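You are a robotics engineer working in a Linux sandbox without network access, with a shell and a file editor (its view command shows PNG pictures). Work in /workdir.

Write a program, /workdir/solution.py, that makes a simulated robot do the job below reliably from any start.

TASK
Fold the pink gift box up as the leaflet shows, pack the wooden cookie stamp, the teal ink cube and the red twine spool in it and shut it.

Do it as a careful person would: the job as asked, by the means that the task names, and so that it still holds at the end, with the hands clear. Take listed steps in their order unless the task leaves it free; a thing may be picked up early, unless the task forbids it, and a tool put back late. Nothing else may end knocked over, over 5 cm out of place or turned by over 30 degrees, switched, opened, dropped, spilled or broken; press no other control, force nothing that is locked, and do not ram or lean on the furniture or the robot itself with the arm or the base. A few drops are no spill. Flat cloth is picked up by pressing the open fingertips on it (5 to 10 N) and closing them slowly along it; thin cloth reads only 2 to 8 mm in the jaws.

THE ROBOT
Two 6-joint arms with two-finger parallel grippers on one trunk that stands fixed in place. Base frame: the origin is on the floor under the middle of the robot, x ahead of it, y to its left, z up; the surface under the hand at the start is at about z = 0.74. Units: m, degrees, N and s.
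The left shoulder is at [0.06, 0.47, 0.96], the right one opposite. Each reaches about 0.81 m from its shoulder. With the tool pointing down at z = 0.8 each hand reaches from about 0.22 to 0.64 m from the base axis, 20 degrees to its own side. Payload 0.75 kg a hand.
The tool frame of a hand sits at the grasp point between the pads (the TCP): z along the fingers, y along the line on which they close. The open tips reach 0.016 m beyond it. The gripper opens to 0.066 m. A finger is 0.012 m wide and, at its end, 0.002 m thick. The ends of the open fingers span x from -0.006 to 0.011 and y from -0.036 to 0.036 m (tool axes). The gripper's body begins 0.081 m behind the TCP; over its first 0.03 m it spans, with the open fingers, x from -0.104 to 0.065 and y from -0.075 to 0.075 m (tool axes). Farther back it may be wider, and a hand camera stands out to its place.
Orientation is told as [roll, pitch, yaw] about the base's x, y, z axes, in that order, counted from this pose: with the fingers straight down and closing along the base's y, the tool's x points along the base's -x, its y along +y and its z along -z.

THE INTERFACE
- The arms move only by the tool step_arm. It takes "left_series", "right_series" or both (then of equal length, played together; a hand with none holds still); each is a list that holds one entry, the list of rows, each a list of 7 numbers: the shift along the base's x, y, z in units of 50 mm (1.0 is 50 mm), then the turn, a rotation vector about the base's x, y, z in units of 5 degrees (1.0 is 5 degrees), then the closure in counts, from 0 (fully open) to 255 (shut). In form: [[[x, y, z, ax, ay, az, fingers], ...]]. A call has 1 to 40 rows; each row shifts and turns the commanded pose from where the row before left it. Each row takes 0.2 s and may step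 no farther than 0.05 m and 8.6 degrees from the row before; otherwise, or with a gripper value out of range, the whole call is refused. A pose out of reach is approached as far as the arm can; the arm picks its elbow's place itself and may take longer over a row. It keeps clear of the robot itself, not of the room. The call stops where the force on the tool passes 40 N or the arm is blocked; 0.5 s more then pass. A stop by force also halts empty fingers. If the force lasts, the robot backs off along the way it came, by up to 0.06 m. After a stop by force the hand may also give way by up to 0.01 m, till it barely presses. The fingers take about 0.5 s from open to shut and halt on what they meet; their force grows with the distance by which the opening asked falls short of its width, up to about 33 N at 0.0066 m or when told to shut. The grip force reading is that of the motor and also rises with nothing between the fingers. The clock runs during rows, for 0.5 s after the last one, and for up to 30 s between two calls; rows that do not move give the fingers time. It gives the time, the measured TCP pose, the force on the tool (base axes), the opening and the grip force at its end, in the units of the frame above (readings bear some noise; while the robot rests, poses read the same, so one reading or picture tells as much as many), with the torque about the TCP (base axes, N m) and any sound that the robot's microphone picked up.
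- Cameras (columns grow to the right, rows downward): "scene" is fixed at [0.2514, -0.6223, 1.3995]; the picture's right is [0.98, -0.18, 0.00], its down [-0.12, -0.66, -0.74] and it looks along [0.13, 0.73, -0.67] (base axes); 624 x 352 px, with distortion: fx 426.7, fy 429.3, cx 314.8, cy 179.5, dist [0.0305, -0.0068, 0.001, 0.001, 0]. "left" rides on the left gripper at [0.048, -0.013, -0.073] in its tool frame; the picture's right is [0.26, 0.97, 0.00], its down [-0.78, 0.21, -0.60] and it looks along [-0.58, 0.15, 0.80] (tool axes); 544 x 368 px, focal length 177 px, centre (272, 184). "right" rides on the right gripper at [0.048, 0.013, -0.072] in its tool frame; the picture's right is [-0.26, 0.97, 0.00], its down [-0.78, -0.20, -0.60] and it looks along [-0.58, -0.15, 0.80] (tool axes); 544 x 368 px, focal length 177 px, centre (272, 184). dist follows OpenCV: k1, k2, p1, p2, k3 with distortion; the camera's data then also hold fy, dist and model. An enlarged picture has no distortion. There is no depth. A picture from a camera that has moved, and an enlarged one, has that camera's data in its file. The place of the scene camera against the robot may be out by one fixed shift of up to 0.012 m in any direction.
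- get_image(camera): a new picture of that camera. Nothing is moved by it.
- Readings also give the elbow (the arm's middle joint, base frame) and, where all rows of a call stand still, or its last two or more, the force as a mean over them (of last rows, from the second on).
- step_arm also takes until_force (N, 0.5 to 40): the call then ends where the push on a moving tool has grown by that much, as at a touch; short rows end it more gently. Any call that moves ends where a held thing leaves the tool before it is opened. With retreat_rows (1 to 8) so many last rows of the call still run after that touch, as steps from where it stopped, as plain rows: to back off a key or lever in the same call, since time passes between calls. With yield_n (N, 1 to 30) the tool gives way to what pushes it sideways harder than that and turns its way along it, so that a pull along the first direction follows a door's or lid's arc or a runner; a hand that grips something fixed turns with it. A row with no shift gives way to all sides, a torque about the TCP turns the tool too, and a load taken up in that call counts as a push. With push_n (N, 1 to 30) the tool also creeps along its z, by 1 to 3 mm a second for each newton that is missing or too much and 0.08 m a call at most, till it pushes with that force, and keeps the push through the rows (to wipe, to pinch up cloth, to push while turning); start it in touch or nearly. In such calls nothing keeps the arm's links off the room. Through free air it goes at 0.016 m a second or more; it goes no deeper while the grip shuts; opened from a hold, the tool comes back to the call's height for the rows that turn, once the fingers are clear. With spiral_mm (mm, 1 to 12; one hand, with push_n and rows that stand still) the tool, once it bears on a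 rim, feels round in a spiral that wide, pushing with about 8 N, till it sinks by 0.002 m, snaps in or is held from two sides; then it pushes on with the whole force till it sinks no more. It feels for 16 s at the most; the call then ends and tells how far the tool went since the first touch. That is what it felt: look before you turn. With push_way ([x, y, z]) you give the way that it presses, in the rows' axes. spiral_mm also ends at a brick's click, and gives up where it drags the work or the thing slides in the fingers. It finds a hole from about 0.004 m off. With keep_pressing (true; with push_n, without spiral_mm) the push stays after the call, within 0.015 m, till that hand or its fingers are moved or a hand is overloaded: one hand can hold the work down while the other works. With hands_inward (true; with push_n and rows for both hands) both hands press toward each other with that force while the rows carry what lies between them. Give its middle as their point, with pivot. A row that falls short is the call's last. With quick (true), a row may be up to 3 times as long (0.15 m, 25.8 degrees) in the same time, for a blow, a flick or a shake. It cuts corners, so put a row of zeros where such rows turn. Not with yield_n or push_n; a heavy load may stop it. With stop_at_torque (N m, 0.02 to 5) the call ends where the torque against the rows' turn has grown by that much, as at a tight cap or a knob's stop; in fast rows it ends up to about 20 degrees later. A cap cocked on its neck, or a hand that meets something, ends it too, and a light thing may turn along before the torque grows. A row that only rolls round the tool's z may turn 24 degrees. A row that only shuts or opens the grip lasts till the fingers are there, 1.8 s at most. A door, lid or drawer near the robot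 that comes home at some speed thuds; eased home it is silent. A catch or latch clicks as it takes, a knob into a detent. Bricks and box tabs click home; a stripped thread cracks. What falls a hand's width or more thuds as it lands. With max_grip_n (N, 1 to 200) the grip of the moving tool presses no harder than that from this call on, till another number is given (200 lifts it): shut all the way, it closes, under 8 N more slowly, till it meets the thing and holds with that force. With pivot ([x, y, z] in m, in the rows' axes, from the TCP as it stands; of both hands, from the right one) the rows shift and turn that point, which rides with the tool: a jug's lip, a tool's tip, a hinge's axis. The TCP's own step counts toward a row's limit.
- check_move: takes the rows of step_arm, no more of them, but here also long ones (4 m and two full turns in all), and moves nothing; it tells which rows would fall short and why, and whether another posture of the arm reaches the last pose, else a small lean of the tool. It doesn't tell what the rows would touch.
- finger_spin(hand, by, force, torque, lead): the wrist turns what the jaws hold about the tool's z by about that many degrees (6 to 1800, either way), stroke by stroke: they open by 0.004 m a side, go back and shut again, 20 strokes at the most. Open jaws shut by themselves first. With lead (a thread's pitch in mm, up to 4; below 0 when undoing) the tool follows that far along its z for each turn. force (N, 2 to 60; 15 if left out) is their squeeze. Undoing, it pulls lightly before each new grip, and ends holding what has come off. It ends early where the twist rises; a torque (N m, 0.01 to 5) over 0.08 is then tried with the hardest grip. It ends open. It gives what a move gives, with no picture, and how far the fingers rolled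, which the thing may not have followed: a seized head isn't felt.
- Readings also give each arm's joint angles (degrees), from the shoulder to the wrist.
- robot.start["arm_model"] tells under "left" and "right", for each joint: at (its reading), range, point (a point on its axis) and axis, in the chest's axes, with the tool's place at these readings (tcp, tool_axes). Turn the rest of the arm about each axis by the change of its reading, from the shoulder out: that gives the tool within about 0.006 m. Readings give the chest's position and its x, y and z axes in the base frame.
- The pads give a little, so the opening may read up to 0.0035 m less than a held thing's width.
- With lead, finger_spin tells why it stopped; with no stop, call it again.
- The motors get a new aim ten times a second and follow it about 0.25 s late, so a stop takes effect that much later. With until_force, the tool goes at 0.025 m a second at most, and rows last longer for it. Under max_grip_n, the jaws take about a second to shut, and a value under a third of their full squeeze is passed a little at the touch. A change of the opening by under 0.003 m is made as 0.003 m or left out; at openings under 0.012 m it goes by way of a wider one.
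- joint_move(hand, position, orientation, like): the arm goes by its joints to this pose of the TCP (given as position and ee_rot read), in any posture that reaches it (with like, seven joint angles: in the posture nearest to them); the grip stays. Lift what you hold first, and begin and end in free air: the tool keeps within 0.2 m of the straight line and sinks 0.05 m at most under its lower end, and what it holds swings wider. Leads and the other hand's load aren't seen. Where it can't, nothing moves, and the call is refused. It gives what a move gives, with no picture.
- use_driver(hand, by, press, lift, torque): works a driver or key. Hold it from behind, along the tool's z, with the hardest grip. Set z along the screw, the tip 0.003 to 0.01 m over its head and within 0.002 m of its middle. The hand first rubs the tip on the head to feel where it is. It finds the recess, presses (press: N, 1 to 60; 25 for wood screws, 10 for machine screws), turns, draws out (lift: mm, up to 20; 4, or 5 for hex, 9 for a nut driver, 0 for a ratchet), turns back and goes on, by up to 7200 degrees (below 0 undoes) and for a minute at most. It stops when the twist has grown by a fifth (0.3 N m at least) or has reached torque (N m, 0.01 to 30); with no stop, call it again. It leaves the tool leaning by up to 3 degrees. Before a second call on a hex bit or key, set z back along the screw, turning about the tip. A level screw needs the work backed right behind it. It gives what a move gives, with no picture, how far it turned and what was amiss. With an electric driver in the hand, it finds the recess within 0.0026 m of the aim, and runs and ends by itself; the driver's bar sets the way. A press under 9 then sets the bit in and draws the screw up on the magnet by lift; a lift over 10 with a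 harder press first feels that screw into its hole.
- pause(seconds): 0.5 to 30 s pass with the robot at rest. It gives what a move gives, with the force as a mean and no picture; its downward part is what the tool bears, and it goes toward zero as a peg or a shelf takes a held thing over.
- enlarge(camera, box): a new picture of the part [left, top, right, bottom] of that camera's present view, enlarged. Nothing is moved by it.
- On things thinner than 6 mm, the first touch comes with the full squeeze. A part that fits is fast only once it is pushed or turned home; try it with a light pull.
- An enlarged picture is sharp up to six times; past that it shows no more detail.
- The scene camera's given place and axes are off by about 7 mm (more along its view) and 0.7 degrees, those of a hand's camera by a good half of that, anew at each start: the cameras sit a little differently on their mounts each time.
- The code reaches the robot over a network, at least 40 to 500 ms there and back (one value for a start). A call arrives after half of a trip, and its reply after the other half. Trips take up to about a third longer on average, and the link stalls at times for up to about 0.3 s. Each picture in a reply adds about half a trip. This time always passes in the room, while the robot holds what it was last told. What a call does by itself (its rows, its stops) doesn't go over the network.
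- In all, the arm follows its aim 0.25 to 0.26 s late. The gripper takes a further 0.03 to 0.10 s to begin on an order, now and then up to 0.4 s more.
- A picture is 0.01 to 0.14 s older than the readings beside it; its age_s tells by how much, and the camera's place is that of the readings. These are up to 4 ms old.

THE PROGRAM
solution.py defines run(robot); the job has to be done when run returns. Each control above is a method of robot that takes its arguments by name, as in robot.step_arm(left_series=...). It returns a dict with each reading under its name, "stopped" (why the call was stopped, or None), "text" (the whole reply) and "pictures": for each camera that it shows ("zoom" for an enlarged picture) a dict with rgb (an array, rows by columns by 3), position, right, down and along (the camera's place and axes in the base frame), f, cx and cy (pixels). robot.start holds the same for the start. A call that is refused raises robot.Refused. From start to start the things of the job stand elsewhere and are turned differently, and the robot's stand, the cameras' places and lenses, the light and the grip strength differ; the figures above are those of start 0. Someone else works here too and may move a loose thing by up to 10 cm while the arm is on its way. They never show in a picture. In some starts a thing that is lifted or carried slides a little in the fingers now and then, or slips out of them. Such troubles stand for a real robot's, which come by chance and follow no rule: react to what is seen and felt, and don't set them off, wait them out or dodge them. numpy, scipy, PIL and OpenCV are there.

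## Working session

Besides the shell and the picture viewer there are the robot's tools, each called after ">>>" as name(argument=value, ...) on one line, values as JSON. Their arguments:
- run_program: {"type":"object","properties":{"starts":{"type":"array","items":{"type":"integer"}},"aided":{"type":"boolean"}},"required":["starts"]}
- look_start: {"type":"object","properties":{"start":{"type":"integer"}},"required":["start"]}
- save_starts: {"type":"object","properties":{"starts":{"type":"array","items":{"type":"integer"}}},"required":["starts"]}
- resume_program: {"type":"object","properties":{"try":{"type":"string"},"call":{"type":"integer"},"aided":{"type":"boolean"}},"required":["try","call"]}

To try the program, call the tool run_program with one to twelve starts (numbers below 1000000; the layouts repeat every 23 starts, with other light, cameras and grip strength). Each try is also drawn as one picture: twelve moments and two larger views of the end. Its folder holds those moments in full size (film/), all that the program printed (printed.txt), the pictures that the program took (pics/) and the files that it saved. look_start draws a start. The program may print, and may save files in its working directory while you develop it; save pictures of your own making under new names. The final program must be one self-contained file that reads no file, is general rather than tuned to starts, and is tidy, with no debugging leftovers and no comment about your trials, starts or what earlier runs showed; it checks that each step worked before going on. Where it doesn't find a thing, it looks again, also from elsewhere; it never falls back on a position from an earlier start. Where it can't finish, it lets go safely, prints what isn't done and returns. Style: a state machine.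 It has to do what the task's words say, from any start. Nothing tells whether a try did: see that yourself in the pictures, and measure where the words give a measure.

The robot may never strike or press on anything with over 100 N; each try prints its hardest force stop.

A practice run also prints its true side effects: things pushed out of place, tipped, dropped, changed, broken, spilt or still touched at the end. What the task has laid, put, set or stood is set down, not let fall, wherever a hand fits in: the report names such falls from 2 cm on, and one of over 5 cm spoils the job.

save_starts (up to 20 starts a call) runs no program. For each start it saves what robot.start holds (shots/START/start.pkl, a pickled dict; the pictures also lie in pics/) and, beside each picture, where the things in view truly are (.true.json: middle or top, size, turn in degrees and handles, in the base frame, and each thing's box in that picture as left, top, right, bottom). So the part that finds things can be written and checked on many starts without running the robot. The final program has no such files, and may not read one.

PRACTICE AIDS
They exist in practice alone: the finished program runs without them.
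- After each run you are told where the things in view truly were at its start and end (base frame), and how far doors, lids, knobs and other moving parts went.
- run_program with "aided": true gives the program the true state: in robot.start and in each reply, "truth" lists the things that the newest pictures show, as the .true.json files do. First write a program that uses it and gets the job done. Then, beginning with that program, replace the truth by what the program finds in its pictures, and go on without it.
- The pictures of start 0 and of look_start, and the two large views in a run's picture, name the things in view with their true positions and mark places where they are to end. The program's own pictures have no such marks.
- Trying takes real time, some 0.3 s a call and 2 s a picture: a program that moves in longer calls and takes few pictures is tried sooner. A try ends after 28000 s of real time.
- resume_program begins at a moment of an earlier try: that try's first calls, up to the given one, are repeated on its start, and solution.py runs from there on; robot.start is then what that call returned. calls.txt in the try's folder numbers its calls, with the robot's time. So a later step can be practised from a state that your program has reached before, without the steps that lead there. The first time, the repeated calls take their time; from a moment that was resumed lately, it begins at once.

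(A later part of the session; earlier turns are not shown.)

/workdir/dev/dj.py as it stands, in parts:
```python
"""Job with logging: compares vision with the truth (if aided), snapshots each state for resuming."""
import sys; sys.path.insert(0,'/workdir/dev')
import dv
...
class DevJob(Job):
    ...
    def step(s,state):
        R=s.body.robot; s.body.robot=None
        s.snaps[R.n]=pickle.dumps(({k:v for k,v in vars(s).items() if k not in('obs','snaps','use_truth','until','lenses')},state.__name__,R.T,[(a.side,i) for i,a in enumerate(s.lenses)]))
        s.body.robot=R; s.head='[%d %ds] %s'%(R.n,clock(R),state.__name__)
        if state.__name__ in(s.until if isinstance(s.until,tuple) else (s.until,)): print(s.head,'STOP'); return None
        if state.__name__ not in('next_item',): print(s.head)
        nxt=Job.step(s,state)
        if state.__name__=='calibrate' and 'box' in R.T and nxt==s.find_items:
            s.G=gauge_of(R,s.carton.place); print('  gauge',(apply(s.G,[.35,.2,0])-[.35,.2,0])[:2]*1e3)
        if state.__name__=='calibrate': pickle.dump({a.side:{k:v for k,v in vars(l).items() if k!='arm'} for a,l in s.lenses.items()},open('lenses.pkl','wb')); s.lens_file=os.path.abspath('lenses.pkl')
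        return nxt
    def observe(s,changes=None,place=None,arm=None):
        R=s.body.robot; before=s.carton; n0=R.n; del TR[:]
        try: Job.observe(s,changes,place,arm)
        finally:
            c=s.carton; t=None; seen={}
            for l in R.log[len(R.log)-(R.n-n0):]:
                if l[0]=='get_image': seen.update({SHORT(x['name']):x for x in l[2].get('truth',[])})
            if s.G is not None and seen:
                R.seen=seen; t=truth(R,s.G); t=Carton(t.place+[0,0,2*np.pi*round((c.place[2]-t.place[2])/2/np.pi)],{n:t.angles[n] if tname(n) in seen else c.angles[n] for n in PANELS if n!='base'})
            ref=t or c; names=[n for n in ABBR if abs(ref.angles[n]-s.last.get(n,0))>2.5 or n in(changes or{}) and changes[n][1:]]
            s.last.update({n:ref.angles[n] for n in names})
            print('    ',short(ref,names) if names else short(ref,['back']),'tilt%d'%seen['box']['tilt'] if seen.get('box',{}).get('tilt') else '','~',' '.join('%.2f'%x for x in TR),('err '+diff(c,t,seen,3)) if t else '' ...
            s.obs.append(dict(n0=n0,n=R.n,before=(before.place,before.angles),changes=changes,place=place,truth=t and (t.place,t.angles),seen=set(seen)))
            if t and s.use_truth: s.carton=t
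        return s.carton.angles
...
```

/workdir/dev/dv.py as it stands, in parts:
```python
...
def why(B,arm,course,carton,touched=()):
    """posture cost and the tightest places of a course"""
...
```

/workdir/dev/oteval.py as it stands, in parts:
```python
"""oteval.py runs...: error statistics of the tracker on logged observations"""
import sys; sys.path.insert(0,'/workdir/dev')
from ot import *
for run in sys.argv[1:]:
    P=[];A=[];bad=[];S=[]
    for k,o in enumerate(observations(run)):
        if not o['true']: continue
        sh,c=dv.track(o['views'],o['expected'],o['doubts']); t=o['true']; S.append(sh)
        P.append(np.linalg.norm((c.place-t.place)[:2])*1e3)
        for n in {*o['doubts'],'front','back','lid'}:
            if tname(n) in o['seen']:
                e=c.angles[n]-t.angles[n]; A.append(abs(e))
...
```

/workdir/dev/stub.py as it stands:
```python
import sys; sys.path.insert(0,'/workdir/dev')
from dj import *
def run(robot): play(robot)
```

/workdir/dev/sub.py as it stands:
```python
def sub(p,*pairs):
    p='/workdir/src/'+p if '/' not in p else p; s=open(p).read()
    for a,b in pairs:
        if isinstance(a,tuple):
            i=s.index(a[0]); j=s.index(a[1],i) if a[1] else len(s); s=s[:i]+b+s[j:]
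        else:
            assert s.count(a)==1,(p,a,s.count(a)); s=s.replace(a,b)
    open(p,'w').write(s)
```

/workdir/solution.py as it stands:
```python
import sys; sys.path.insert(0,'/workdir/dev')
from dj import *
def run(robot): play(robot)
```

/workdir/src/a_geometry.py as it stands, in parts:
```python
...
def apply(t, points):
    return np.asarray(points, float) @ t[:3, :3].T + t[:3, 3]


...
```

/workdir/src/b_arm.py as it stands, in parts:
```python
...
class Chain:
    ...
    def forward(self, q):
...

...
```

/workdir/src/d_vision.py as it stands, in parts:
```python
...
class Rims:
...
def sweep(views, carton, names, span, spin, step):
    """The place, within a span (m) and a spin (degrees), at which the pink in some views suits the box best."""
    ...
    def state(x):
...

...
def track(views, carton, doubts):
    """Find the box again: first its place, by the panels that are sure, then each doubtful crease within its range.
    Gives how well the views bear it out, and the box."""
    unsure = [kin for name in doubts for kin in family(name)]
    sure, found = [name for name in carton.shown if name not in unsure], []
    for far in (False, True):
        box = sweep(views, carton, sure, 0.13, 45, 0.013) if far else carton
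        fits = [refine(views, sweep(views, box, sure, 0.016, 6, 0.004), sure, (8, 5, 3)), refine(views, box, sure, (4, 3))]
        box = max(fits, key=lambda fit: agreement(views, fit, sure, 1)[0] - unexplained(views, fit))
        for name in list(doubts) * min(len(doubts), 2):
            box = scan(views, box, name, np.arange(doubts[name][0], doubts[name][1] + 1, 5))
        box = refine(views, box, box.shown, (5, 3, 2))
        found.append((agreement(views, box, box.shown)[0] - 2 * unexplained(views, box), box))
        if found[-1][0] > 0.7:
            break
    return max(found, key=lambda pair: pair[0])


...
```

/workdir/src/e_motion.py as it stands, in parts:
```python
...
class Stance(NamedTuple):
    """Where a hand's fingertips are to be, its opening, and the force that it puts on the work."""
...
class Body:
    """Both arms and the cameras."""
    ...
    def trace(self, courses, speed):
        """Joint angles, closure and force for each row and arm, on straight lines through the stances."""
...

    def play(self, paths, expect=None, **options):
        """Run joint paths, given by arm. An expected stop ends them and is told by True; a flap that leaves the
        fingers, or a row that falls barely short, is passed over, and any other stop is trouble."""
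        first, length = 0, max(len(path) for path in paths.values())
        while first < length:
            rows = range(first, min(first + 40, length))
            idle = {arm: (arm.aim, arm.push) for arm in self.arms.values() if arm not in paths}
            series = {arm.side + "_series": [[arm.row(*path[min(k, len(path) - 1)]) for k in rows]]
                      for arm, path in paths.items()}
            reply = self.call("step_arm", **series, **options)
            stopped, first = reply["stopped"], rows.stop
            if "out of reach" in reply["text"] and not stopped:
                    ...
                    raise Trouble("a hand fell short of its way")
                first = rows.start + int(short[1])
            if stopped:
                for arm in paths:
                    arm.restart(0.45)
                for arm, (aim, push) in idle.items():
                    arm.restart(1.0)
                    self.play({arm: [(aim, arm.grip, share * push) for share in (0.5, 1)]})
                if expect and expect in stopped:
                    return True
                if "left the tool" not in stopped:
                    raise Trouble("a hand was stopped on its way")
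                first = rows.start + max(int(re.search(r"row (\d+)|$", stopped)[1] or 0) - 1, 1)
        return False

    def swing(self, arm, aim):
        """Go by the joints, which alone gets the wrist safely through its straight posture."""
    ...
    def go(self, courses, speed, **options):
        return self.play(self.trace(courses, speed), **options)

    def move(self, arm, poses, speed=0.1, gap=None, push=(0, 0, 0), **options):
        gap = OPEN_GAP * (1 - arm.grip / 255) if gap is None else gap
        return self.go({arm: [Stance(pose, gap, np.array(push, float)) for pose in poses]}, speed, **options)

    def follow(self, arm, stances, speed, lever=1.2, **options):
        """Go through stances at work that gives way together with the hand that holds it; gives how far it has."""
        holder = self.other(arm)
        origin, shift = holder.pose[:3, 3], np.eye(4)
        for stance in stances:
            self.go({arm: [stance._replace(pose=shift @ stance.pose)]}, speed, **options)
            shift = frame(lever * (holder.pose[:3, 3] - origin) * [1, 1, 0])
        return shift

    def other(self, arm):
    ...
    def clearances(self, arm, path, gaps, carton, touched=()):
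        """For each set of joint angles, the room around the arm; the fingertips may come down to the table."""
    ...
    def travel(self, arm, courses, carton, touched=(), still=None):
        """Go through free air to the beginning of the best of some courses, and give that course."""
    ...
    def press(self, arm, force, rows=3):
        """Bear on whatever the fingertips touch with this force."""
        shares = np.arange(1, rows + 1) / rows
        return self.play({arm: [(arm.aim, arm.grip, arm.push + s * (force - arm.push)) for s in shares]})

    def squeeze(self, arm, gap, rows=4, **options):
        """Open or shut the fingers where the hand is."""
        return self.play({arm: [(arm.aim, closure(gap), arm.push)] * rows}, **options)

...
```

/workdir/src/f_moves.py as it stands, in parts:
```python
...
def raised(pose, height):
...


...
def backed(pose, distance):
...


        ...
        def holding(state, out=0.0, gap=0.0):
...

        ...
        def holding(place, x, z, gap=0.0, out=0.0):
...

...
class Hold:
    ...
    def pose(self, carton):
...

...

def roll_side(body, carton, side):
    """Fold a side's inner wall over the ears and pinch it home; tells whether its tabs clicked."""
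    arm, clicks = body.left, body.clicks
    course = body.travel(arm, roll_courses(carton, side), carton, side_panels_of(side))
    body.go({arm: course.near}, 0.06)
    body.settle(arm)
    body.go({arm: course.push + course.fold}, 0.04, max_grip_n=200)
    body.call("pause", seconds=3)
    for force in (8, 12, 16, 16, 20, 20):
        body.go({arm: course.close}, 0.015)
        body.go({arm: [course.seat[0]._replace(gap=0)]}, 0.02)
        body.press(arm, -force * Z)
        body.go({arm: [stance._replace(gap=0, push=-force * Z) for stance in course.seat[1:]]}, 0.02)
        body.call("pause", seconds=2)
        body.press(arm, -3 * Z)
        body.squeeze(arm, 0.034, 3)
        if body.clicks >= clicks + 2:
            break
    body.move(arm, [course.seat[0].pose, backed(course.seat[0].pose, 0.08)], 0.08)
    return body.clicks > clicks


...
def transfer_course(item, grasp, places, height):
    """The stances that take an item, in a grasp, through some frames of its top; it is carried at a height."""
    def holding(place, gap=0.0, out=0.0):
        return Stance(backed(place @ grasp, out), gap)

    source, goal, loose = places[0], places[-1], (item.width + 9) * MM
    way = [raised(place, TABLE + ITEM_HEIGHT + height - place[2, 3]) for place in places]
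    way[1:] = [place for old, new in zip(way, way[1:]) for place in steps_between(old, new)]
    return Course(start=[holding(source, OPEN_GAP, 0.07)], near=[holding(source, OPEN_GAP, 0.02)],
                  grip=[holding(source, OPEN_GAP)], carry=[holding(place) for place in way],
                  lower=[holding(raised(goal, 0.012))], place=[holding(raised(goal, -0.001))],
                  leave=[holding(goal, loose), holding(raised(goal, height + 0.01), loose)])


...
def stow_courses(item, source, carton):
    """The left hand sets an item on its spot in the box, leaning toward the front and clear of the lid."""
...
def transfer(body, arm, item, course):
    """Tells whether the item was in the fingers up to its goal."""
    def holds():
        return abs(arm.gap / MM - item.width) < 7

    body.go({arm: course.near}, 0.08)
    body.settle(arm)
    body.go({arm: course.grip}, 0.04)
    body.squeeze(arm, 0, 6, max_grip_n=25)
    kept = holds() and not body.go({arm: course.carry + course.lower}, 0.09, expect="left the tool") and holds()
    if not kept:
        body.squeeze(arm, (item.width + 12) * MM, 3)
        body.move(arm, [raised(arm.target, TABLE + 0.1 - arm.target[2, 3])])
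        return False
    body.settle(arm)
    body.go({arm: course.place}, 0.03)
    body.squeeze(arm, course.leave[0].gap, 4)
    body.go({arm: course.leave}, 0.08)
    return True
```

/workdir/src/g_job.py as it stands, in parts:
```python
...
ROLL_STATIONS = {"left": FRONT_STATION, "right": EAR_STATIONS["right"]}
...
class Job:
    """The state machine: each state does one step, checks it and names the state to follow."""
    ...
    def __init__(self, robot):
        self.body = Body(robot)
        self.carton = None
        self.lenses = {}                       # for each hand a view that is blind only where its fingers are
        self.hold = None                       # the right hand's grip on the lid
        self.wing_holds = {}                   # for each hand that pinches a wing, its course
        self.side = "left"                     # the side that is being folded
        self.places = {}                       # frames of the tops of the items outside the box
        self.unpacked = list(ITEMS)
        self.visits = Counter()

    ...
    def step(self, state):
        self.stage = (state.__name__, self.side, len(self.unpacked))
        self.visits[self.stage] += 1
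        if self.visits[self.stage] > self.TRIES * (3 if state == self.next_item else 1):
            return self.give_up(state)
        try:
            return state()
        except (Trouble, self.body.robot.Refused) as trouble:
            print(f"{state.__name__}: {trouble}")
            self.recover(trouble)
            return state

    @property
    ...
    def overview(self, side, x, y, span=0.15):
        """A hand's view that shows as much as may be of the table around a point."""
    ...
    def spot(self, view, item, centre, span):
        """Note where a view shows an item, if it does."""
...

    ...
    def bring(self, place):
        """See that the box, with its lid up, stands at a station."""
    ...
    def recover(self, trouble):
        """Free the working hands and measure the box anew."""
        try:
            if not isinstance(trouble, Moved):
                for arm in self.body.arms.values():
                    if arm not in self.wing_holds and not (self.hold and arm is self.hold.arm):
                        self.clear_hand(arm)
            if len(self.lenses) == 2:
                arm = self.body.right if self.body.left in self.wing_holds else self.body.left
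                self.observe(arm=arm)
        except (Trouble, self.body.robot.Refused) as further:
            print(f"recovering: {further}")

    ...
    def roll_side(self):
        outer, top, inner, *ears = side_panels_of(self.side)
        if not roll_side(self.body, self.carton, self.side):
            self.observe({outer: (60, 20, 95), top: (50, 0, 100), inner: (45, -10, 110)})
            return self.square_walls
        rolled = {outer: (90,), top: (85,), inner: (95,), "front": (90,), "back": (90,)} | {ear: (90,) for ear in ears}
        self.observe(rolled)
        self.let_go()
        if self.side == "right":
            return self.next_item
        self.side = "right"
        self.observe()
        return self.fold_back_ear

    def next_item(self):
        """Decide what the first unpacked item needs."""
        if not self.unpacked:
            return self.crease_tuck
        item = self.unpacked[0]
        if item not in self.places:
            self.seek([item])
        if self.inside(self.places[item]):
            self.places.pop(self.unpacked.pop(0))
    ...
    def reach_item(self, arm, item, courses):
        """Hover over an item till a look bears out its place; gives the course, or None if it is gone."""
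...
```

```bash
cd /workdir; python3 - <<'E'
import sys; sys.path.insert(0,'/workdir/dev')
from sub import sub
sub('d_vision.py',("""    for far in (False, True):
        box = sweep(views, carton, sure, 0.13, 45, 0.013) if far else carton
""","""    for search, enough in ((None, 0.7), ((0.13, 45, 0.013), 0.3), ((0.21, 180, 0.015), 0)):
        box = sweep(views, carton, sure, *search) if search else carton
"""),("        if found[-1][0] > 0.7:\n","        if max(share for share, _ in found) > enough:\n"))
sub('f_moves.py',(('''def roll_side(body, carton, side):''','''    course = body.travel(arm, roll_courses'''),'''def roll_side(body, carton, side):
    """Fold a side's inner wall over the ears and pinch it till its tabs click."""
    arm, clicks = body.left, body.clicks
'''),("    return body.clicks > clicks\n",""))
sub('g_job.py',
("""        self.places = {}     ""","""        self.clicks = 0                        # how many were heard before that side
        self.places = {}     """),
("""        except (Trouble, self.body.robot.Refused) as trouble:
            print(f"{state.__name__}: {trouble}")
            self.recover(trouble)
            return state
""","""        except Exception as trouble:
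            print(f"{state.__name__}: {trouble}")
            self.recover(trouble)
            return self.next_item if state in (self.fetch_item, self.stow_item) else state
"""),
("        except (Trouble, self.body.robot.Refused) as further:","        except Exception as further:"),
("""            except (Trouble, self.body.robot.Refused) as trouble:
                print(f"letting go""","""            except Exception as trouble:
                print(f"letting go"""),
("""        if not roll_side(self.body, self.carton, self.side):
""","""        if self.body.clicks == self.clicks:
            roll_side(self.body, self.carton, self.side)
        if self.body.clicks == self.clicks:
"""),
("""        self.side = "right"
""","""        self.side, self.clicks = "right", self.body.clicks
"""),
("""        self.observe()
        course = self.reach_item(body.left, item, lambda place: stow_courses(item, place, self.carton))
        if course:
            del self.places[item]
            transfer(body, body.left, item, course)
            self.spot(self.overview("left", *apply(self.carton.base, [-0.02, 0, 0])[:2], 0.06), item, self.carton.place, 130)
""","""        self.observe()
        self.bring(ROLL_STATIONS["right"])
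        course = self.reach_item(body.left, item, lambda place: stow_courses(item, place, self.carton))
        if course:
            del self.places[item]
            transfer(body, body.left, item, course)
            view = self.overview("left", *apply(self.carton.base, [-0.02, 0, 0])[:2], 0.06)
            self.spot(view, item, self.carton.place, 130)
            if track([view], self.carton, {})[0] < 0.6:
                self.observe()
"""))
sub('/workdir/dev/dj.py',("        nxt=Job.step(s,state)\n","        nxt=Job.step(s,state)\n"),
("    def observe(s,changes","""    def recover(s,trouble):
        if not isinstance(trouble,Trouble): import traceback; print(''.join(traceback.format_exception(trouble)[-3:]))
        Job.recover(s,trouble)
    def observe(s,changes"""))
E
grep -n "def stow_item" -A18 src/g_job.py
```

```text
383:    def stow_item(self):
384-        body, item = self.body, self.unpacked[0]
385-        self.observe()
386-        self.bring(ROLL_STATIONS["right"])
387-        course = self.reach_item(body.left, item, lambda place: stow_courses(item, place, self.carton))
388-        if course:
389-            del self.places[item]
390-            transfer(body, body.left, item, course)
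391-            view = self.overview("left", *apply(self.carton.base, [-0.02, 0, 0])[:2], 0.06)
392-            self.spot(view, item, self.carton.place, 130)
393-            if track([view], self.carton, {})[0] < 0.6:
394-                self.observe()
395-        return self.next_item
396-
397-    def crease_tuck(self):
398-        self.observe()
399-        self.bring(ROLL_STATIONS["right"])
400-        if self.take_lid(10, 92):
401-            self.observe()
```

```bash
cd /workdir; grep -n "expect\b\|expect=" src/*.py; python3 - <<'E'
import sys; sys.path.insert(0,'/workdir/dev')
from sub import sub
sub('f_moves.py',("""    kept = holds() and not body.go({arm: course.carry + course.lower}, 0.09, expect="left the tool") and holds()
    if not kept:
""","""    if holds():
        body.go({arm: course.carry + course.lower}, 0.09)
    if not holds():
"""))
sub('e_motion.py',(('''    def play(self''','''        first, length'''),'''    def play(self, paths, **options):
        """Run joint paths, given by arm. A stop for a thing that leaves the fingers, or for a row that falls barely
        short, is passed over; any other is trouble."""
'''),("""                if expect and expect in stopped:
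                    return True
""",""),("""- 1, 1)
        return False
""","""- 1, 1)
"""),("        return self.play(self.trace(","        self.play(self.trace("),("        return self.go({arm: [Stance(pose, gap, np","        self.go({arm: [Stance(pose, gap, np"),
("        return self.play({arm: [(arm.aim, arm.grip, arm.push + s","        self.play({arm: [(arm.aim, arm.grip, arm.push + s"),("        return self.play({arm: [(arm.aim, closure","        self.play({arm: [(arm.aim, closure"),
("that holds it; gives how far it has.","that holds it."),("""* [1, 1, 0])
        return shift
""","""* [1, 1, 0])
"""))
E
(time python3 dev/dry.py 10 11 > tmp/d1.txt 2>&1 ) 2>&1 | grep real & (python3 dev/dry.py 13 14 > tmp/d2.txt 2>&1); wait; grep -h "==\|cost\|!!\|end\|Error\|: \|_item" tmp/d1.txt tmp/d2.txt | cut -c1-150
```

```text
src/e_motion.py:109:    def play(self, paths, expect=None, **options):
src/e_motion.py:133:                if expect and expect in stopped:
src/f_moves.py:607:    kept = holds() and not body.go({arm: course.carry + course.lower}, 0.09, expect="left the tool") and holds()
real	1m28.946s
== layout 10
[54 93s] find_items
[306 608s] fetch_item
[323 640s] stow_item
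[340 669s] fetch_item
[357 698s] stow_item
[374 728s] fetch_item
[391 762s] stow_item
[495 945s] end, real 45s
== layout 11
[54 92s] find_items
  cost 0.9 left ['right front ear'] post 0.04 (d0.53 pitch50 slack23) right back ear/fing32@10:1 front/fing64@8:4
[306 605s] fetch_item
[323 638s] stow_item
[340 667s] fetch_item
[357 699s] stow_item
[374 727s] fetch_item
[391 761s] stow_item
[496 947s] end, real 43s
== layout 13
[58 104s] find_items
  cost 0.9 left ['right front ear'] post 0.04 (d0.53 pitch50 slack23) right back ear/fing32@10:1 front/fing64@8:4
[322 643s] fetch_item
[339 672s] stow_item
[356 702s] fetch_item
[373 732s] stow_item
[390 760s] fetch_item
[407 792s] stow_item
[512 977s] end, real 46s
== layout 14
[58 103s] find_items
  cost 0.9 left ['right front ear'] post 0.04 (d0.53 pitch50 slack23) right back ear/fing32@10:1 front/fing64@8:4
[323 652s] fetch_item
[340 684s] stow_item
[357 714s] fetch_item
[374 743s] stow_item
[391 772s] fetch_item
[408 803s] stow_item
[513 987s] end, real 43s
```

```bash
cd /workdir; cat >> dev/dv.py <<'E'
_route=Body.route
def _loud_route(self,arm,goal,gap,carton):
    path=_route(self,arm,goal,gap,carton); room=self.clearances(arm,[arm.aim]+path,[gap]*(len(path)+1),carton); k=room.argmin()
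    if room[k]<min(.006,room[0]-.003,room[-1]-.003): print('  route',arm.side,'%d/%d'%(k,len(path)),why(self,arm,[Stance(arm.chain.forward(path[k-1]),gap)],carton).split(') ')[1])
    return path
Body.route=_loud_route
_transfer=transfer
def transfer(body,arm,item,course):
    J=sys._getframe(1).f_locals['self']; print('    ',arm.side,(course.place[0].pose[:2,3]*1e3).round(),why(body,arm,course,J.carton)); return _transfer(body,arm,item,course)
E
(python3 dev/dry.py 10 15 > tmp/d1.txt 2>&1 ) & (python3 dev/dry.py 16 19 > tmp/d2.txt 2>&1); wait; grep -h "==\|cost\|!!\|end\|Error\|post\|route" tmp/d1.txt tmp/d2.txt | cut -c1-150
```

```text
== layout 10
     right [300. -40.] post 0.00 (d0.50 pitch44 slack26) 
     left [344. 195.] post 0.19 (d0.55 pitch55 slack18) tuck/cam@20:2 lid/cam@17:6 left inner/fing64@19:8
     right [260.  -5.] post 0.00 (d0.51 pitch36 slack24) 
     left [352. 251.] post 0.19 (d0.55 pitch55 slack23) tuck/cam@21:2 left wing/rail@0:3 lid/cam@18:6
     right [270.  35.] post 0.00 (d0.50 pitch43 slack25) left wing/d405@19:11
     left [395. 217.] post 0.08 (d0.54 pitch50 slack26) front/fing64@19:5 left wing/cam@2:8
[495 945s] end, real 48s
== layout 15
     right [300.  -5.] post 0.00 (d0.49 pitch39 slack27) 
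     left [344. 195.] post 0.19 (d0.55 pitch63 slack18) tuck/cam@18:2 left wing/rail@2:5 lid/cam@15:6
     right [300.  -5.] post 0.00 (d0.47 pitch30 slack29) 
     left [352. 251.] post 0.19 (d0.55 pitch63 slack18) tuck/cam@20:2 left wing/rail@2:5 lid/cam@17:6
     right [270.  35.] post 0.06 (d0.53 pitch46 slack15) 
     left [395. 217.] post 0.08 (d0.54 pitch50 slack26) front/fing64@19:5 left wing/fing64@5:7
[514 993s] end, real 46s
== layout 16
  cost 0.9 left ['right front ear'] post 0.04 (d0.53 pitch50 slack23) right back ear/fing32@10:1 front/fing64@8:4
     right [260. -40.] post 0.00 (d0.48 pitch46 slack29) 
     left [344. 195.] post 0.19 (d0.55 pitch64 slack16) tuck/cam@21:2 lid/cam@18:6 left inner/fing64@20:8
     right [260.  -5.] post 0.00 (d0.51 pitch37 slack25) stand/rail@14:10
     left [352. 251.] post 0.19 (d0.55 pitch65 slack18) tuck/cam@21:2 left wing/rail@1:5 lid/cam@18:6
     right [260.  -5.] post 0.00 (d0.51 pitch55 slack25) 
     left [395. 217.] post 0.08 (d0.54 pitch50 slack21) front/fing64@23:5 stand/rail@2:8
[508 981s] end, real 48s
== layout 19
  cost 0.9 left ['right front ear'] post 0.04 (d0.53 pitch50 slack23) right back ear/fing32@10:1 front/fing64@8:4
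     right [260. -40.] post 0.00 (d0.49 pitch52 slack29) 
     left [344. 195.] post 0.19 (d0.55 pitch65 slack16) tuck/cam@21:2 lid/cam@18:6 left inner/fing64@20:8
     right [300.  -5.] post 0.00 (d0.47 pitch24 slack29) 
     left [352. 251.] post 0.19 (d0.55 pitch65 slack17) tuck/cam@20:2 lid/cam@17:6 right inner/fing64@19:7
     right [270.  35.] post 0.00 (d0.51 pitch40 slack24) 
     left [395. 217.] post 0.08 (d0.54 pitch50 slack26) front/fing64@20:5 left wing/cam@2:5
[496 961s] end, real 46s
```

```bash
cd /workdir; python3 - <<'E'
import sys; sys.path.insert(0,'/workdir/dev')
from sub import sub
sub('f_moves.py',("""    def holding(place, gap=0.0, out=0.0):
        return Stance(backed(place @ grasp, out), gap)
""","""    def holding(place, gap=item.width * MM, out=0.0):
        return Stance(backed(place @ grasp, out), gap)
"""),("holding(raised(goal, height + 0.01), loose)])","holding(raised(goal, 0.03), loose), holding(way[-2], loose)])"),
("        body.go({arm: course.carry + course.lower}, 0.09)","        body.move(arm, [stance.pose for stance in course.carry + course.lower], 0.09)"),
("    body.go({arm: course.place}, 0.03)\n","    body.move(arm, [course.place[0].pose], 0.03)\n"))
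E
(python3 dev/dry.py 10 15 > tmp/d1.txt 2>&1 ) & (python3 dev/dry.py 16 19 > tmp/d2.txt 2>&1); wait; grep -h "==\|cost\|!!\|end\|Error\|post\|route" tmp/d1.txt tmp/d2.txt | cut -c1-150
```

```text
== layout 10
     right [300. -40.] post 0.00 (d0.50 pitch44 slack26) 
     left [344. 195.] post 0.19 (d0.55 pitch55 slack18) tuck/cam@16:3 lid/cam@20:5 left inner/fing64@19:8
     right [260. -40.] post 0.00 (d0.48 pitch36 slack29) stand/rail@14:11
     left [352. 251.] post 0.19 (d0.55 pitch60 slack18) tuck/cam@19:3 lid/cam@23:5 right inner/fing64@22:7
     right [310.  35.] post 0.00 (d0.51 pitch32 slack23) 
     left [395. 217.] post 0.08 (d0.54 pitch50 slack22) front/fing64@17:5 left wing/cam@2:7
[495 940s] end, real 49s
== layout 15
     right [300.  -5.] post 0.00 (d0.49 pitch39 slack27) 
     left [344. 195.] post 0.19 (d0.55 pitch63 slack18) tuck/cam@14:3 left wing/rail@2:5 lid/cam@18:5
     right [300.  -5.] post 0.00 (d0.47 pitch30 slack29) 
     left [352. 251.] post 0.19 (d0.55 pitch63 slack18) tuck/cam@16:3 left wing/rail@2:5 lid/cam@20:5
     right [270.  35.] post 0.06 (d0.53 pitch33 slack15) 
     left [395. 217.] post 0.08 (d0.54 pitch50 slack26) front/fing64@19:5 left wing/fing64@4:11
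[514 992s] end, real 47s
== layout 16
  cost 0.9 left ['right front ear'] post 0.04 (d0.53 pitch50 slack23) right back ear/fing32@10:1 front/fing64@8:4
     right [260. -40.] post 0.00 (d0.48 pitch46 slack29) 
     left [344. 195.] post 0.19 (d0.55 pitch64 slack16) tuck/cam@17:3 lid/cam@21:5 left inner/fing64@20:8
     right [260.  -5.] post 0.00 (d0.51 pitch37 slack25) stand/rail@14:10
     left [352. 251.] post 0.19 (d0.55 pitch65 slack18) tuck/cam@17:3 left wing/fing46@6:4 lid/cam@21:5
     right [260.  -5.] post 0.00 (d0.51 pitch55 slack25) 
     left [395. 217.] post 0.08 (d0.54 pitch50 slack21) front/fing64@23:5 stand/rail@2:8
[508 981s] end, real 49s
== layout 19
  cost 0.9 left ['right front ear'] post 0.04 (d0.53 pitch50 slack23) right back ear/fing32@10:1 front/fing64@8:4
     right [260. -40.] post 0.00 (d0.49 pitch52 slack29) 
     left [344. 195.] post 0.19 (d0.55 pitch65 slack16) tuck/cam@17:3 lid/cam@21:5 left inner/fing64@20:8
     right [300.  -5.] post 0.00 (d0.47 pitch23 slack29) 
     left [352. 251.] post 0.19 (d0.55 pitch65 slack17) tuck/cam@16:3 lid/cam@20:5 right inner/fing64@19:7
     right [270.  35.] post 0.00 (d0.51 pitch40 slack25) 
     left [395. 217.] post 0.08 (d0.54 pitch50 slack26) front/fing64@20:5 left wing/cam@2:5
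[496 959s] end, real 45s
```

```bash
cd /workdir; cp dev/stub.py solution.py; mkdir -p keep/src_084; cp src/*.py keep/src_084/
```

```text
(no output)
```

>>> run_program(starts=[11,13,14,15,16,19,32,33], aided=true)

```text
start 11: the program ran to its end; ended at 361 s after 175 calls; force stops 2, the hardest at 66 N; side effects: none; picture: runs/084_start11/film.png
truly, at the start (base frame, m): pink gift box middle [0.273, 0.188, 0.741], turned -60.0 degrees; wooden cookie stamp middle [0.409, -0.237, 0.753], turned -63.0 degrees; pink gift box inside top [0.276, 0.19, 0.743], turned -60.0 degrees; teal ink cube middle [0.476, -0.203, 0.753], turned -63.0 degrees; red twine spool middle [0.543, -0.169, 0.753], turned -63.0 degrees; pink gift box back wall middle [0.351, 0.233, 0.741], turned to -0.0 degrees (shut 90.0, open 0.0); pink gift box right back ear middle [0.408, 0.132, 0.741], turned to 0.0 degrees (shut 90.0, open 0.0); pink gift box right inner wall middle [0.37, 0.02, 0.741], turned to 0.0 degrees (shut 90.0, open 0.0); narrow kit tray middle [0.476, -0.203, 0.745], turned -63.0 degrees; pink gift box lid middle [0.428, 0.278, 0.741], turned to -0.0 degrees (shut 90.0, open 0.0); pink gift box right lid wing middle [0.481, 0.187, 0.741], turned to 0.0 degrees (shut 90.0, open 0.0); pink gift box right outer wall middle [0.335, 0.08, 0.741], turned to -0.0 degrees (shut 90.0, open 0.0); pink gift box right wall top middle [0.353, 0.05, 0.741], turned to 0.0 degrees (shut 90.0, open 0.0); pink gift box right front ear middle [0.254, 0.043, 0.741], turned to -0.0 degrees (shut 90.0, open 0.0); pink gift box left back ear middle [0.292, 0.333, 0.741], turned to 0.0 degrees (shut 90.0, open 0.0); pink gift box left lid wing middle [0.376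, 0.369, 0.741], turned to 0.0 degrees (shut 90.0, open 0.0)
truly, at the end (base frame, m): pink gift box middle [0.288, 0.218, 0.742], turned -97.0 degrees; wooden cookie stamp middle [0.409, -0.237, 0.753], turned -63.0 degrees; pink gift box inside top [0.292, 0.217, 0.743], turned -97.0 degrees; teal ink cube middle [0.476, -0.203, 0.753], turned -63.0 degrees; red twine spool middle [0.543, -0.169, 0.753], turned -63.0 degrees; pink gift box left lid wing middle [0.408, 0.308, 0.852], turned to -0.5 degrees (shut 90.0, open 0.0); pink gift box tuck flap middle [0.429, 0.2, 0.929], turned to 0.8 degrees (shut 90.0, open 0.0); pink gift box left back ear middle [0.373, 0.324, 0.769], turned to -1.1 degrees (shut 90.0, open 0.0); pink gift box left inner wall middle [0.313, 0.41, 0.742], turned to 0.2 degrees (shut 90.0, open 0.0); pink gift box left wall top middle [0.308, 0.376, 0.742], turned to 0.2 degrees (shut 90.0, open 0.0); pink gift box left outer wall middle [0.304, 0.342, 0.742], turned to -0.0 degrees (shut 90.0, open 0.0); pink gift box lid middle [0.394, 0.204, 0.852], turned to -1.1 degrees (shut 90.0, open 0.0); pink gift box left front ear middle [0.214, 0.345, 0.742], turned to 0.2 degrees (shut 90.0, open 0.0); pink gift box back wall middle [0.359, 0.209, 0.771], turned to 66.7 degrees (shut 90.0, open 0.0); narrow kit tray middle [0.476, -0.203, 0.745], turned -63.0 degrees; pink gift box front wall middle [0.198, 0.23, 0.742], turned to 0.0 degrees (shut 90.0, open 0.0)
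truly, parts that move: pink gift box back wall turns from 90 (shut) to 0 (open) degrees: -0 at the start, -0.1 to 76.4 on the way, 66.7 at the end; pink gift box right back ear turns from 90 (shut) to 0 (open) degrees: 0 at the start, -4.4 to 1.3 on the way, -1.1 at the end; pink gift box right inner wall turns from 90 (shut) to 0 (open) degrees: 0 at the start, 0 to 0.6 on the way, 0 at the end; pink gift box lid turns from 90 (shut) to 0 (open) degrees: -0 at the start, -2.1 to -0 on the way, -1.1 at the end; pink gift box right lid wing turns from 90 (shut) to 0 (open) degrees: 0 at the start, 0 to 0 on the way, 0 at the end; pink gift box right outer wall turns from 90 (shut) to 0 (open) degrees: -0 at the start, -0.8 to 0.9 on the way, 0 at the end; pink gift box right wall top turns from 90 (shut) to 0 (open) degrees: 0 at the start, -0.2 to 0.3 on the way, -0 at the end; pink gift box right front ear turns from 90 (shut) to 0 (open) degrees: -0 at the start, -0 to 1.4 on the way, 1.3 at the end
_box
[6 3s] calibrate
  calib 14 misfit 0.26 [[-0.3, -0.2, 0.3, 1.2, -0.7, -1.4], [-2.0, -0.2, -0.3, 4.4, 2.8, 2.3]]
  gauge [ 0.78 -0.42]
[54 89s] find_items
     cube 1.07 [ 470. -203.] err -3 2 yaw 0 tilt0
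     spool 0.96 [ 542. -172.] err 2 -1 yaw -45 tilt0
     stamp 1.10 [ 406. -238.] err 0 -0 yaw -3 tilt0
[58 106s] lay_out
[58 106s] crease_wing
  [70] row 4 (left hand): the held thing left the tool
     Lw=21 |272 187 29  ~ 0.99 err -0.1 -1.2 0.1  chk 0.92/206
[79 144s] raise_back
raise_back: row 1 steps farther than a row can; nothing moved
           ~~~~~~~~~~~~^^
Refused: row 1 steps farther than a row can; nothing moved

     B=73 Lw=-0 |289 218 -8  ~ -0.10 0.18 0.32 err -17.1 -32.9 37.1 B73:-74 Lw-0:+20 chk 0.94/219
recovering: the box is not to be seen
[118 229s] raise_back
raise_back: the box is not where it was
     B=-1 Lw=20 |272 186 29  ~   chk 0.24/256
recovering: row 1 steps farther than a row can; nothing moved
[121 241s] raise_back
  [122] row 10 (left hand): the force on the tool passed its limit at 48 N (the readings are from 
raise_back: row 1 steps farther than a row can; nothing moved
           ~~~~~~~~~~~~^^
Refused: row 1 steps farther than a row can; nothing moved

     B=67 Lw=-0 |289 219 -8  ~ -0.29 0.05 0.06 err -17.0 -33.0 37.2 B67:-67 Lw-0:+20
recovering: the box is not to be seen
[139 281s] raise_back
raise_back: the box is not where it was
     B=-1 Lw=20 |272 186 29  ~   chk 0.25/259
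recovering: row 1 steps farther than a row can; nothing moved
[142 297s] raise_back
  [143] row 10 (left hand): the force on the tool passed its limit at 66 N (the readings are from 
raise_back: row 1 steps farther than a row can; nothing moved
           ~~~~~~~~~~~~^^
Refused: row 1 steps farther than a row can; nothing moved

     B=67 Lw=-0 |289 218 -8  ~ -0.15 0.06 0.06 err -16.9 -32.5 37.3 B67:-67 Lw-0:+20
recovering: the box is not to be seen
[160 335s] raise_back
Not done: the step raise_back and those after it.
[170 360s] end, real 466s

start 13: the program ran to its end; ended at 1399 s after 629 calls; force stops 0; side effects: none; picture: runs/084_start13/film.png
truly, at the start (base frame, m): pink gift box middle [0.37, 0.134, 0.741], turned -61.0 degrees; wooden cookie stamp middle [0.403, -0.183, 0.753], turned -64.0 degrees; pink gift box inside top [0.373, 0.136, 0.743], turned -61.0 degrees; teal ink cube middle [0.471, -0.15, 0.753], turned -64.0 degrees; red twine spool middle [0.538, -0.118, 0.753], turned -64.0 degrees; pink gift box front wall middle [0.291, 0.09, 0.741], turned to 0.0 degrees (shut 90.0, open 0.0); pink gift box left front ear middle [0.235, 0.192, 0.741], turned to -0.0 degrees (shut 90.0, open 0.0); pink gift box left outer wall middle [0.309, 0.243, 0.741], turned to -0.0 degrees (shut 90.0, open 0.0); pink gift box back wall middle [0.449, 0.179, 0.741], turned to -0.0 degrees (shut 90.0, open 0.0); pink gift box right front ear middle [0.349, -0.011, 0.741], turned to -0.0 degrees (shut 90.0, open 0.0); pink gift box right outer wall middle [0.431, 0.025, 0.741], turned to -0.0 degrees (shut 90.0, open 0.0); pink gift box left wall top middle [0.292, 0.274, 0.741], turned to 0.0 degrees (shut 90.0, open 0.0);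 pink gift box left back ear middle [0.391, 0.279, 0.741], turned to 0.0 degrees (shut 90.0, open 0.0); pink gift box right wall top middle [0.448, -0.005, 0.741], turned to 0.0 degrees (shut 90.0, open 0.0); pink gift box right back ear middle [0.504, 0.076, 0.741], turned to 0.0 degrees (shut 90.0, open 0.0); pink gift box left inner wall middle [0.275, 0.304, 0.741], turned to 0.0 degrees (shut 90.0, open 0.0)
truly, at the end (base frame, m): pink gift box right wall top middle [0.375, 0.308, 0.805], turned to 80.3 degrees (shut 90.0, open 0.0); pink gift box right lid wing middle [0.372, 0.295, 0.779], turned to 103.2 degrees (shut 90.0, open 0.0); pink gift box right outer wall middle [0.376, 0.311, 0.773], turned to 89.6 degrees (shut 90.0, open 0.0); pink gift box right inner wall middle [0.374, 0.304, 0.775], turned to 98.9 degrees (shut 90.0, open 0.0); pink gift box lid middle [0.36, 0.219, 0.802], turned to 91.5 degrees (shut 90.0, open 0.0); pink gift box back wall middle [0.303, 0.228, 0.773], turned to 90.8 degrees (shut 90.0, open 0.0); pink gift box front wall middle [0.42, 0.21, 0.773], turned to 89.3 degrees (shut 90.0, open 0.0); pink gift box left wall top middle [0.347, 0.13, 0.805], turned to 80.7 degrees (shut 90.0, open 0.0); narrow kit tray middle [0.47, -0.15, 0.745], turned -64.0 degrees; pink gift box left inner wall middle [0.347, 0.134, 0.775], turned to 98.5 degrees (shut 90.0, open 0.0); pink gift box left outer wall middle [0.346, 0.127, 0.773], turned to 89.6 degrees (shut 90.0, open 0.0)
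truly, parts that move: pink gift box front wall turns from 90 (shut) to 0 (open) degrees: 0 at the start, 0 to 154.9 on the way, 89.3 at the end; pink gift box left front ear turns from 90 (shut) to 0 (open) degrees: -0 at the start, -53.2 to 142.7 on the way, 89.5 at the end; pink gift box left outer wall turns from 90 (shut) to 0 (open) degrees: -0 at the start, -0 to 90.4 on the way, 89.6 at the end; pink gift box back wall turns from 90 (shut) to 0 (open) degrees: -0 at the start, -0 to 91.2 on the way, 90.8 at the end; pink gift box right front ear turns from 90 (shut) to 0 (open) degrees: -0 at the start, -53.2 to 145 on the way, 89.5 at the end; pink gift box right outer wall turns from 90 (shut) to 0 (open) degrees: -0 at the start, -1.8 to 90.5 on the way, 89.6 at the end; pink gift box left wall top turns from 90 (shut) to 0 (open) degrees: 0 at the start, 0 to 99.2 on the way, 80.7 at the end; pink gift box left back ear turns from 90 (shut) to 0 (open) degrees: 0 at the start, -1.6 to 155.6 on the way, 89.5 at the end
167
     Li=99 Rbe=89 |362 215 -189  ~ 0.91 err -1.1 -0.9 -0.4 Lt81:+4 Li99:-4 chk 0.98/262
[345 805s] fold_front_ear
     Rfe=83 |362 214 -189  ~ 0.99 err 0.4 -0.5 0.1 Lt81:+4 Li99:-4
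[354 830s] curl_side
     F=89 Ro=54 Rt=20 Ri=2 |360 217 -189  ~ 0.98 err -0.5 4.5 -0.4 Lt81:+4 Li99:-4 Ri2:+4
[367 864s] square_walls
[367 864s] roll_side
  [382] SOUND heard click, click
     Rfe=90 Ro=89 Rt=85 Ri=95 |358 217 -189  ~ 0.99 err 0.2 -0.9 -0.0 Lt81:+4 Li99:-4
[395 929s] fetch_item
     cube 0.93 [ 470. -146.] err 0 1 yaw 1 tilt0
     right [300. -40.] post 0.00 (d0.47 pitch31 slack30) 
[416 972s] stow_item
     B=90 |354 221 -188  ~ 0.99 err 0.8 0.1 -0.1 Lt81:+4 Li99:-4
     cube 1.07 [300. -39.] err -1 1 yaw 4 tilt0
     left [324. 196.] post 0.07 (d0.53 pitch50 slack21) left inner/fing64@18:9 left top/fing64@18:9 base/fing10@17:10
     cube 1.18 [321. 198.] err -0 1 yaw 2 tilt0
[439 1014s] fetch_item
     spool 1.07 [ 541. -110.] err 4 4 yaw 7 tilt0
     right [300.  -5.] post 0.00 (d0.50 pitch25 slack23) 
[460 1063s] stow_item
     B=90 |354 221 -188  ~ 0.99 err 0.7 -0.5 -0.1 Lt81:+4 Li99:-4
     spool 1.07 [296.  -6.] err -0 -0 yaw -25 tilt0
     left [331. 252.] post 0.10 (d0.54 pitch63 slack18) right inner/fing64@19:7 right top/fing64@19:7 base/fing10@18:10
     spool 1.02 [332. 251.] err -1 0 yaw 1 tilt0
[481 1103s] fetch_item
     stamp 1.08 [ 404. -178.] err 2 2 yaw -5 tilt0
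     right [270.  35.] post 0.00 (d0.50 pitch27 slack24) 
[504 1155s] stow_item
     B=90 |354 221 -188  ~ 0.99 err 0.7 -0.6 -0.0 Lt81:+4 Li99:-4
     stamp 1.10 [268.  33.] err -1 -0 yaw -1 tilt0
     left [374. 218.] post 0.02 (d0.52 pitch47 slack26) front/fing64@18:5 left wing/cam@2:10
     stamp 1.38 [374. 218.] err -0 1 yaw -2 tilt0
[527 1197s] crease_tuck
     B=90 |354 221 -188  ~ 0.99 err 0.7 -0.4 -0.0 Lt81:+4 Li99:-4
     B=90 |355 221 -188  ~ 0.99 err -0.6 -0.4 0.6 Lt81:+4 Li99:-4 chk 0.95/191
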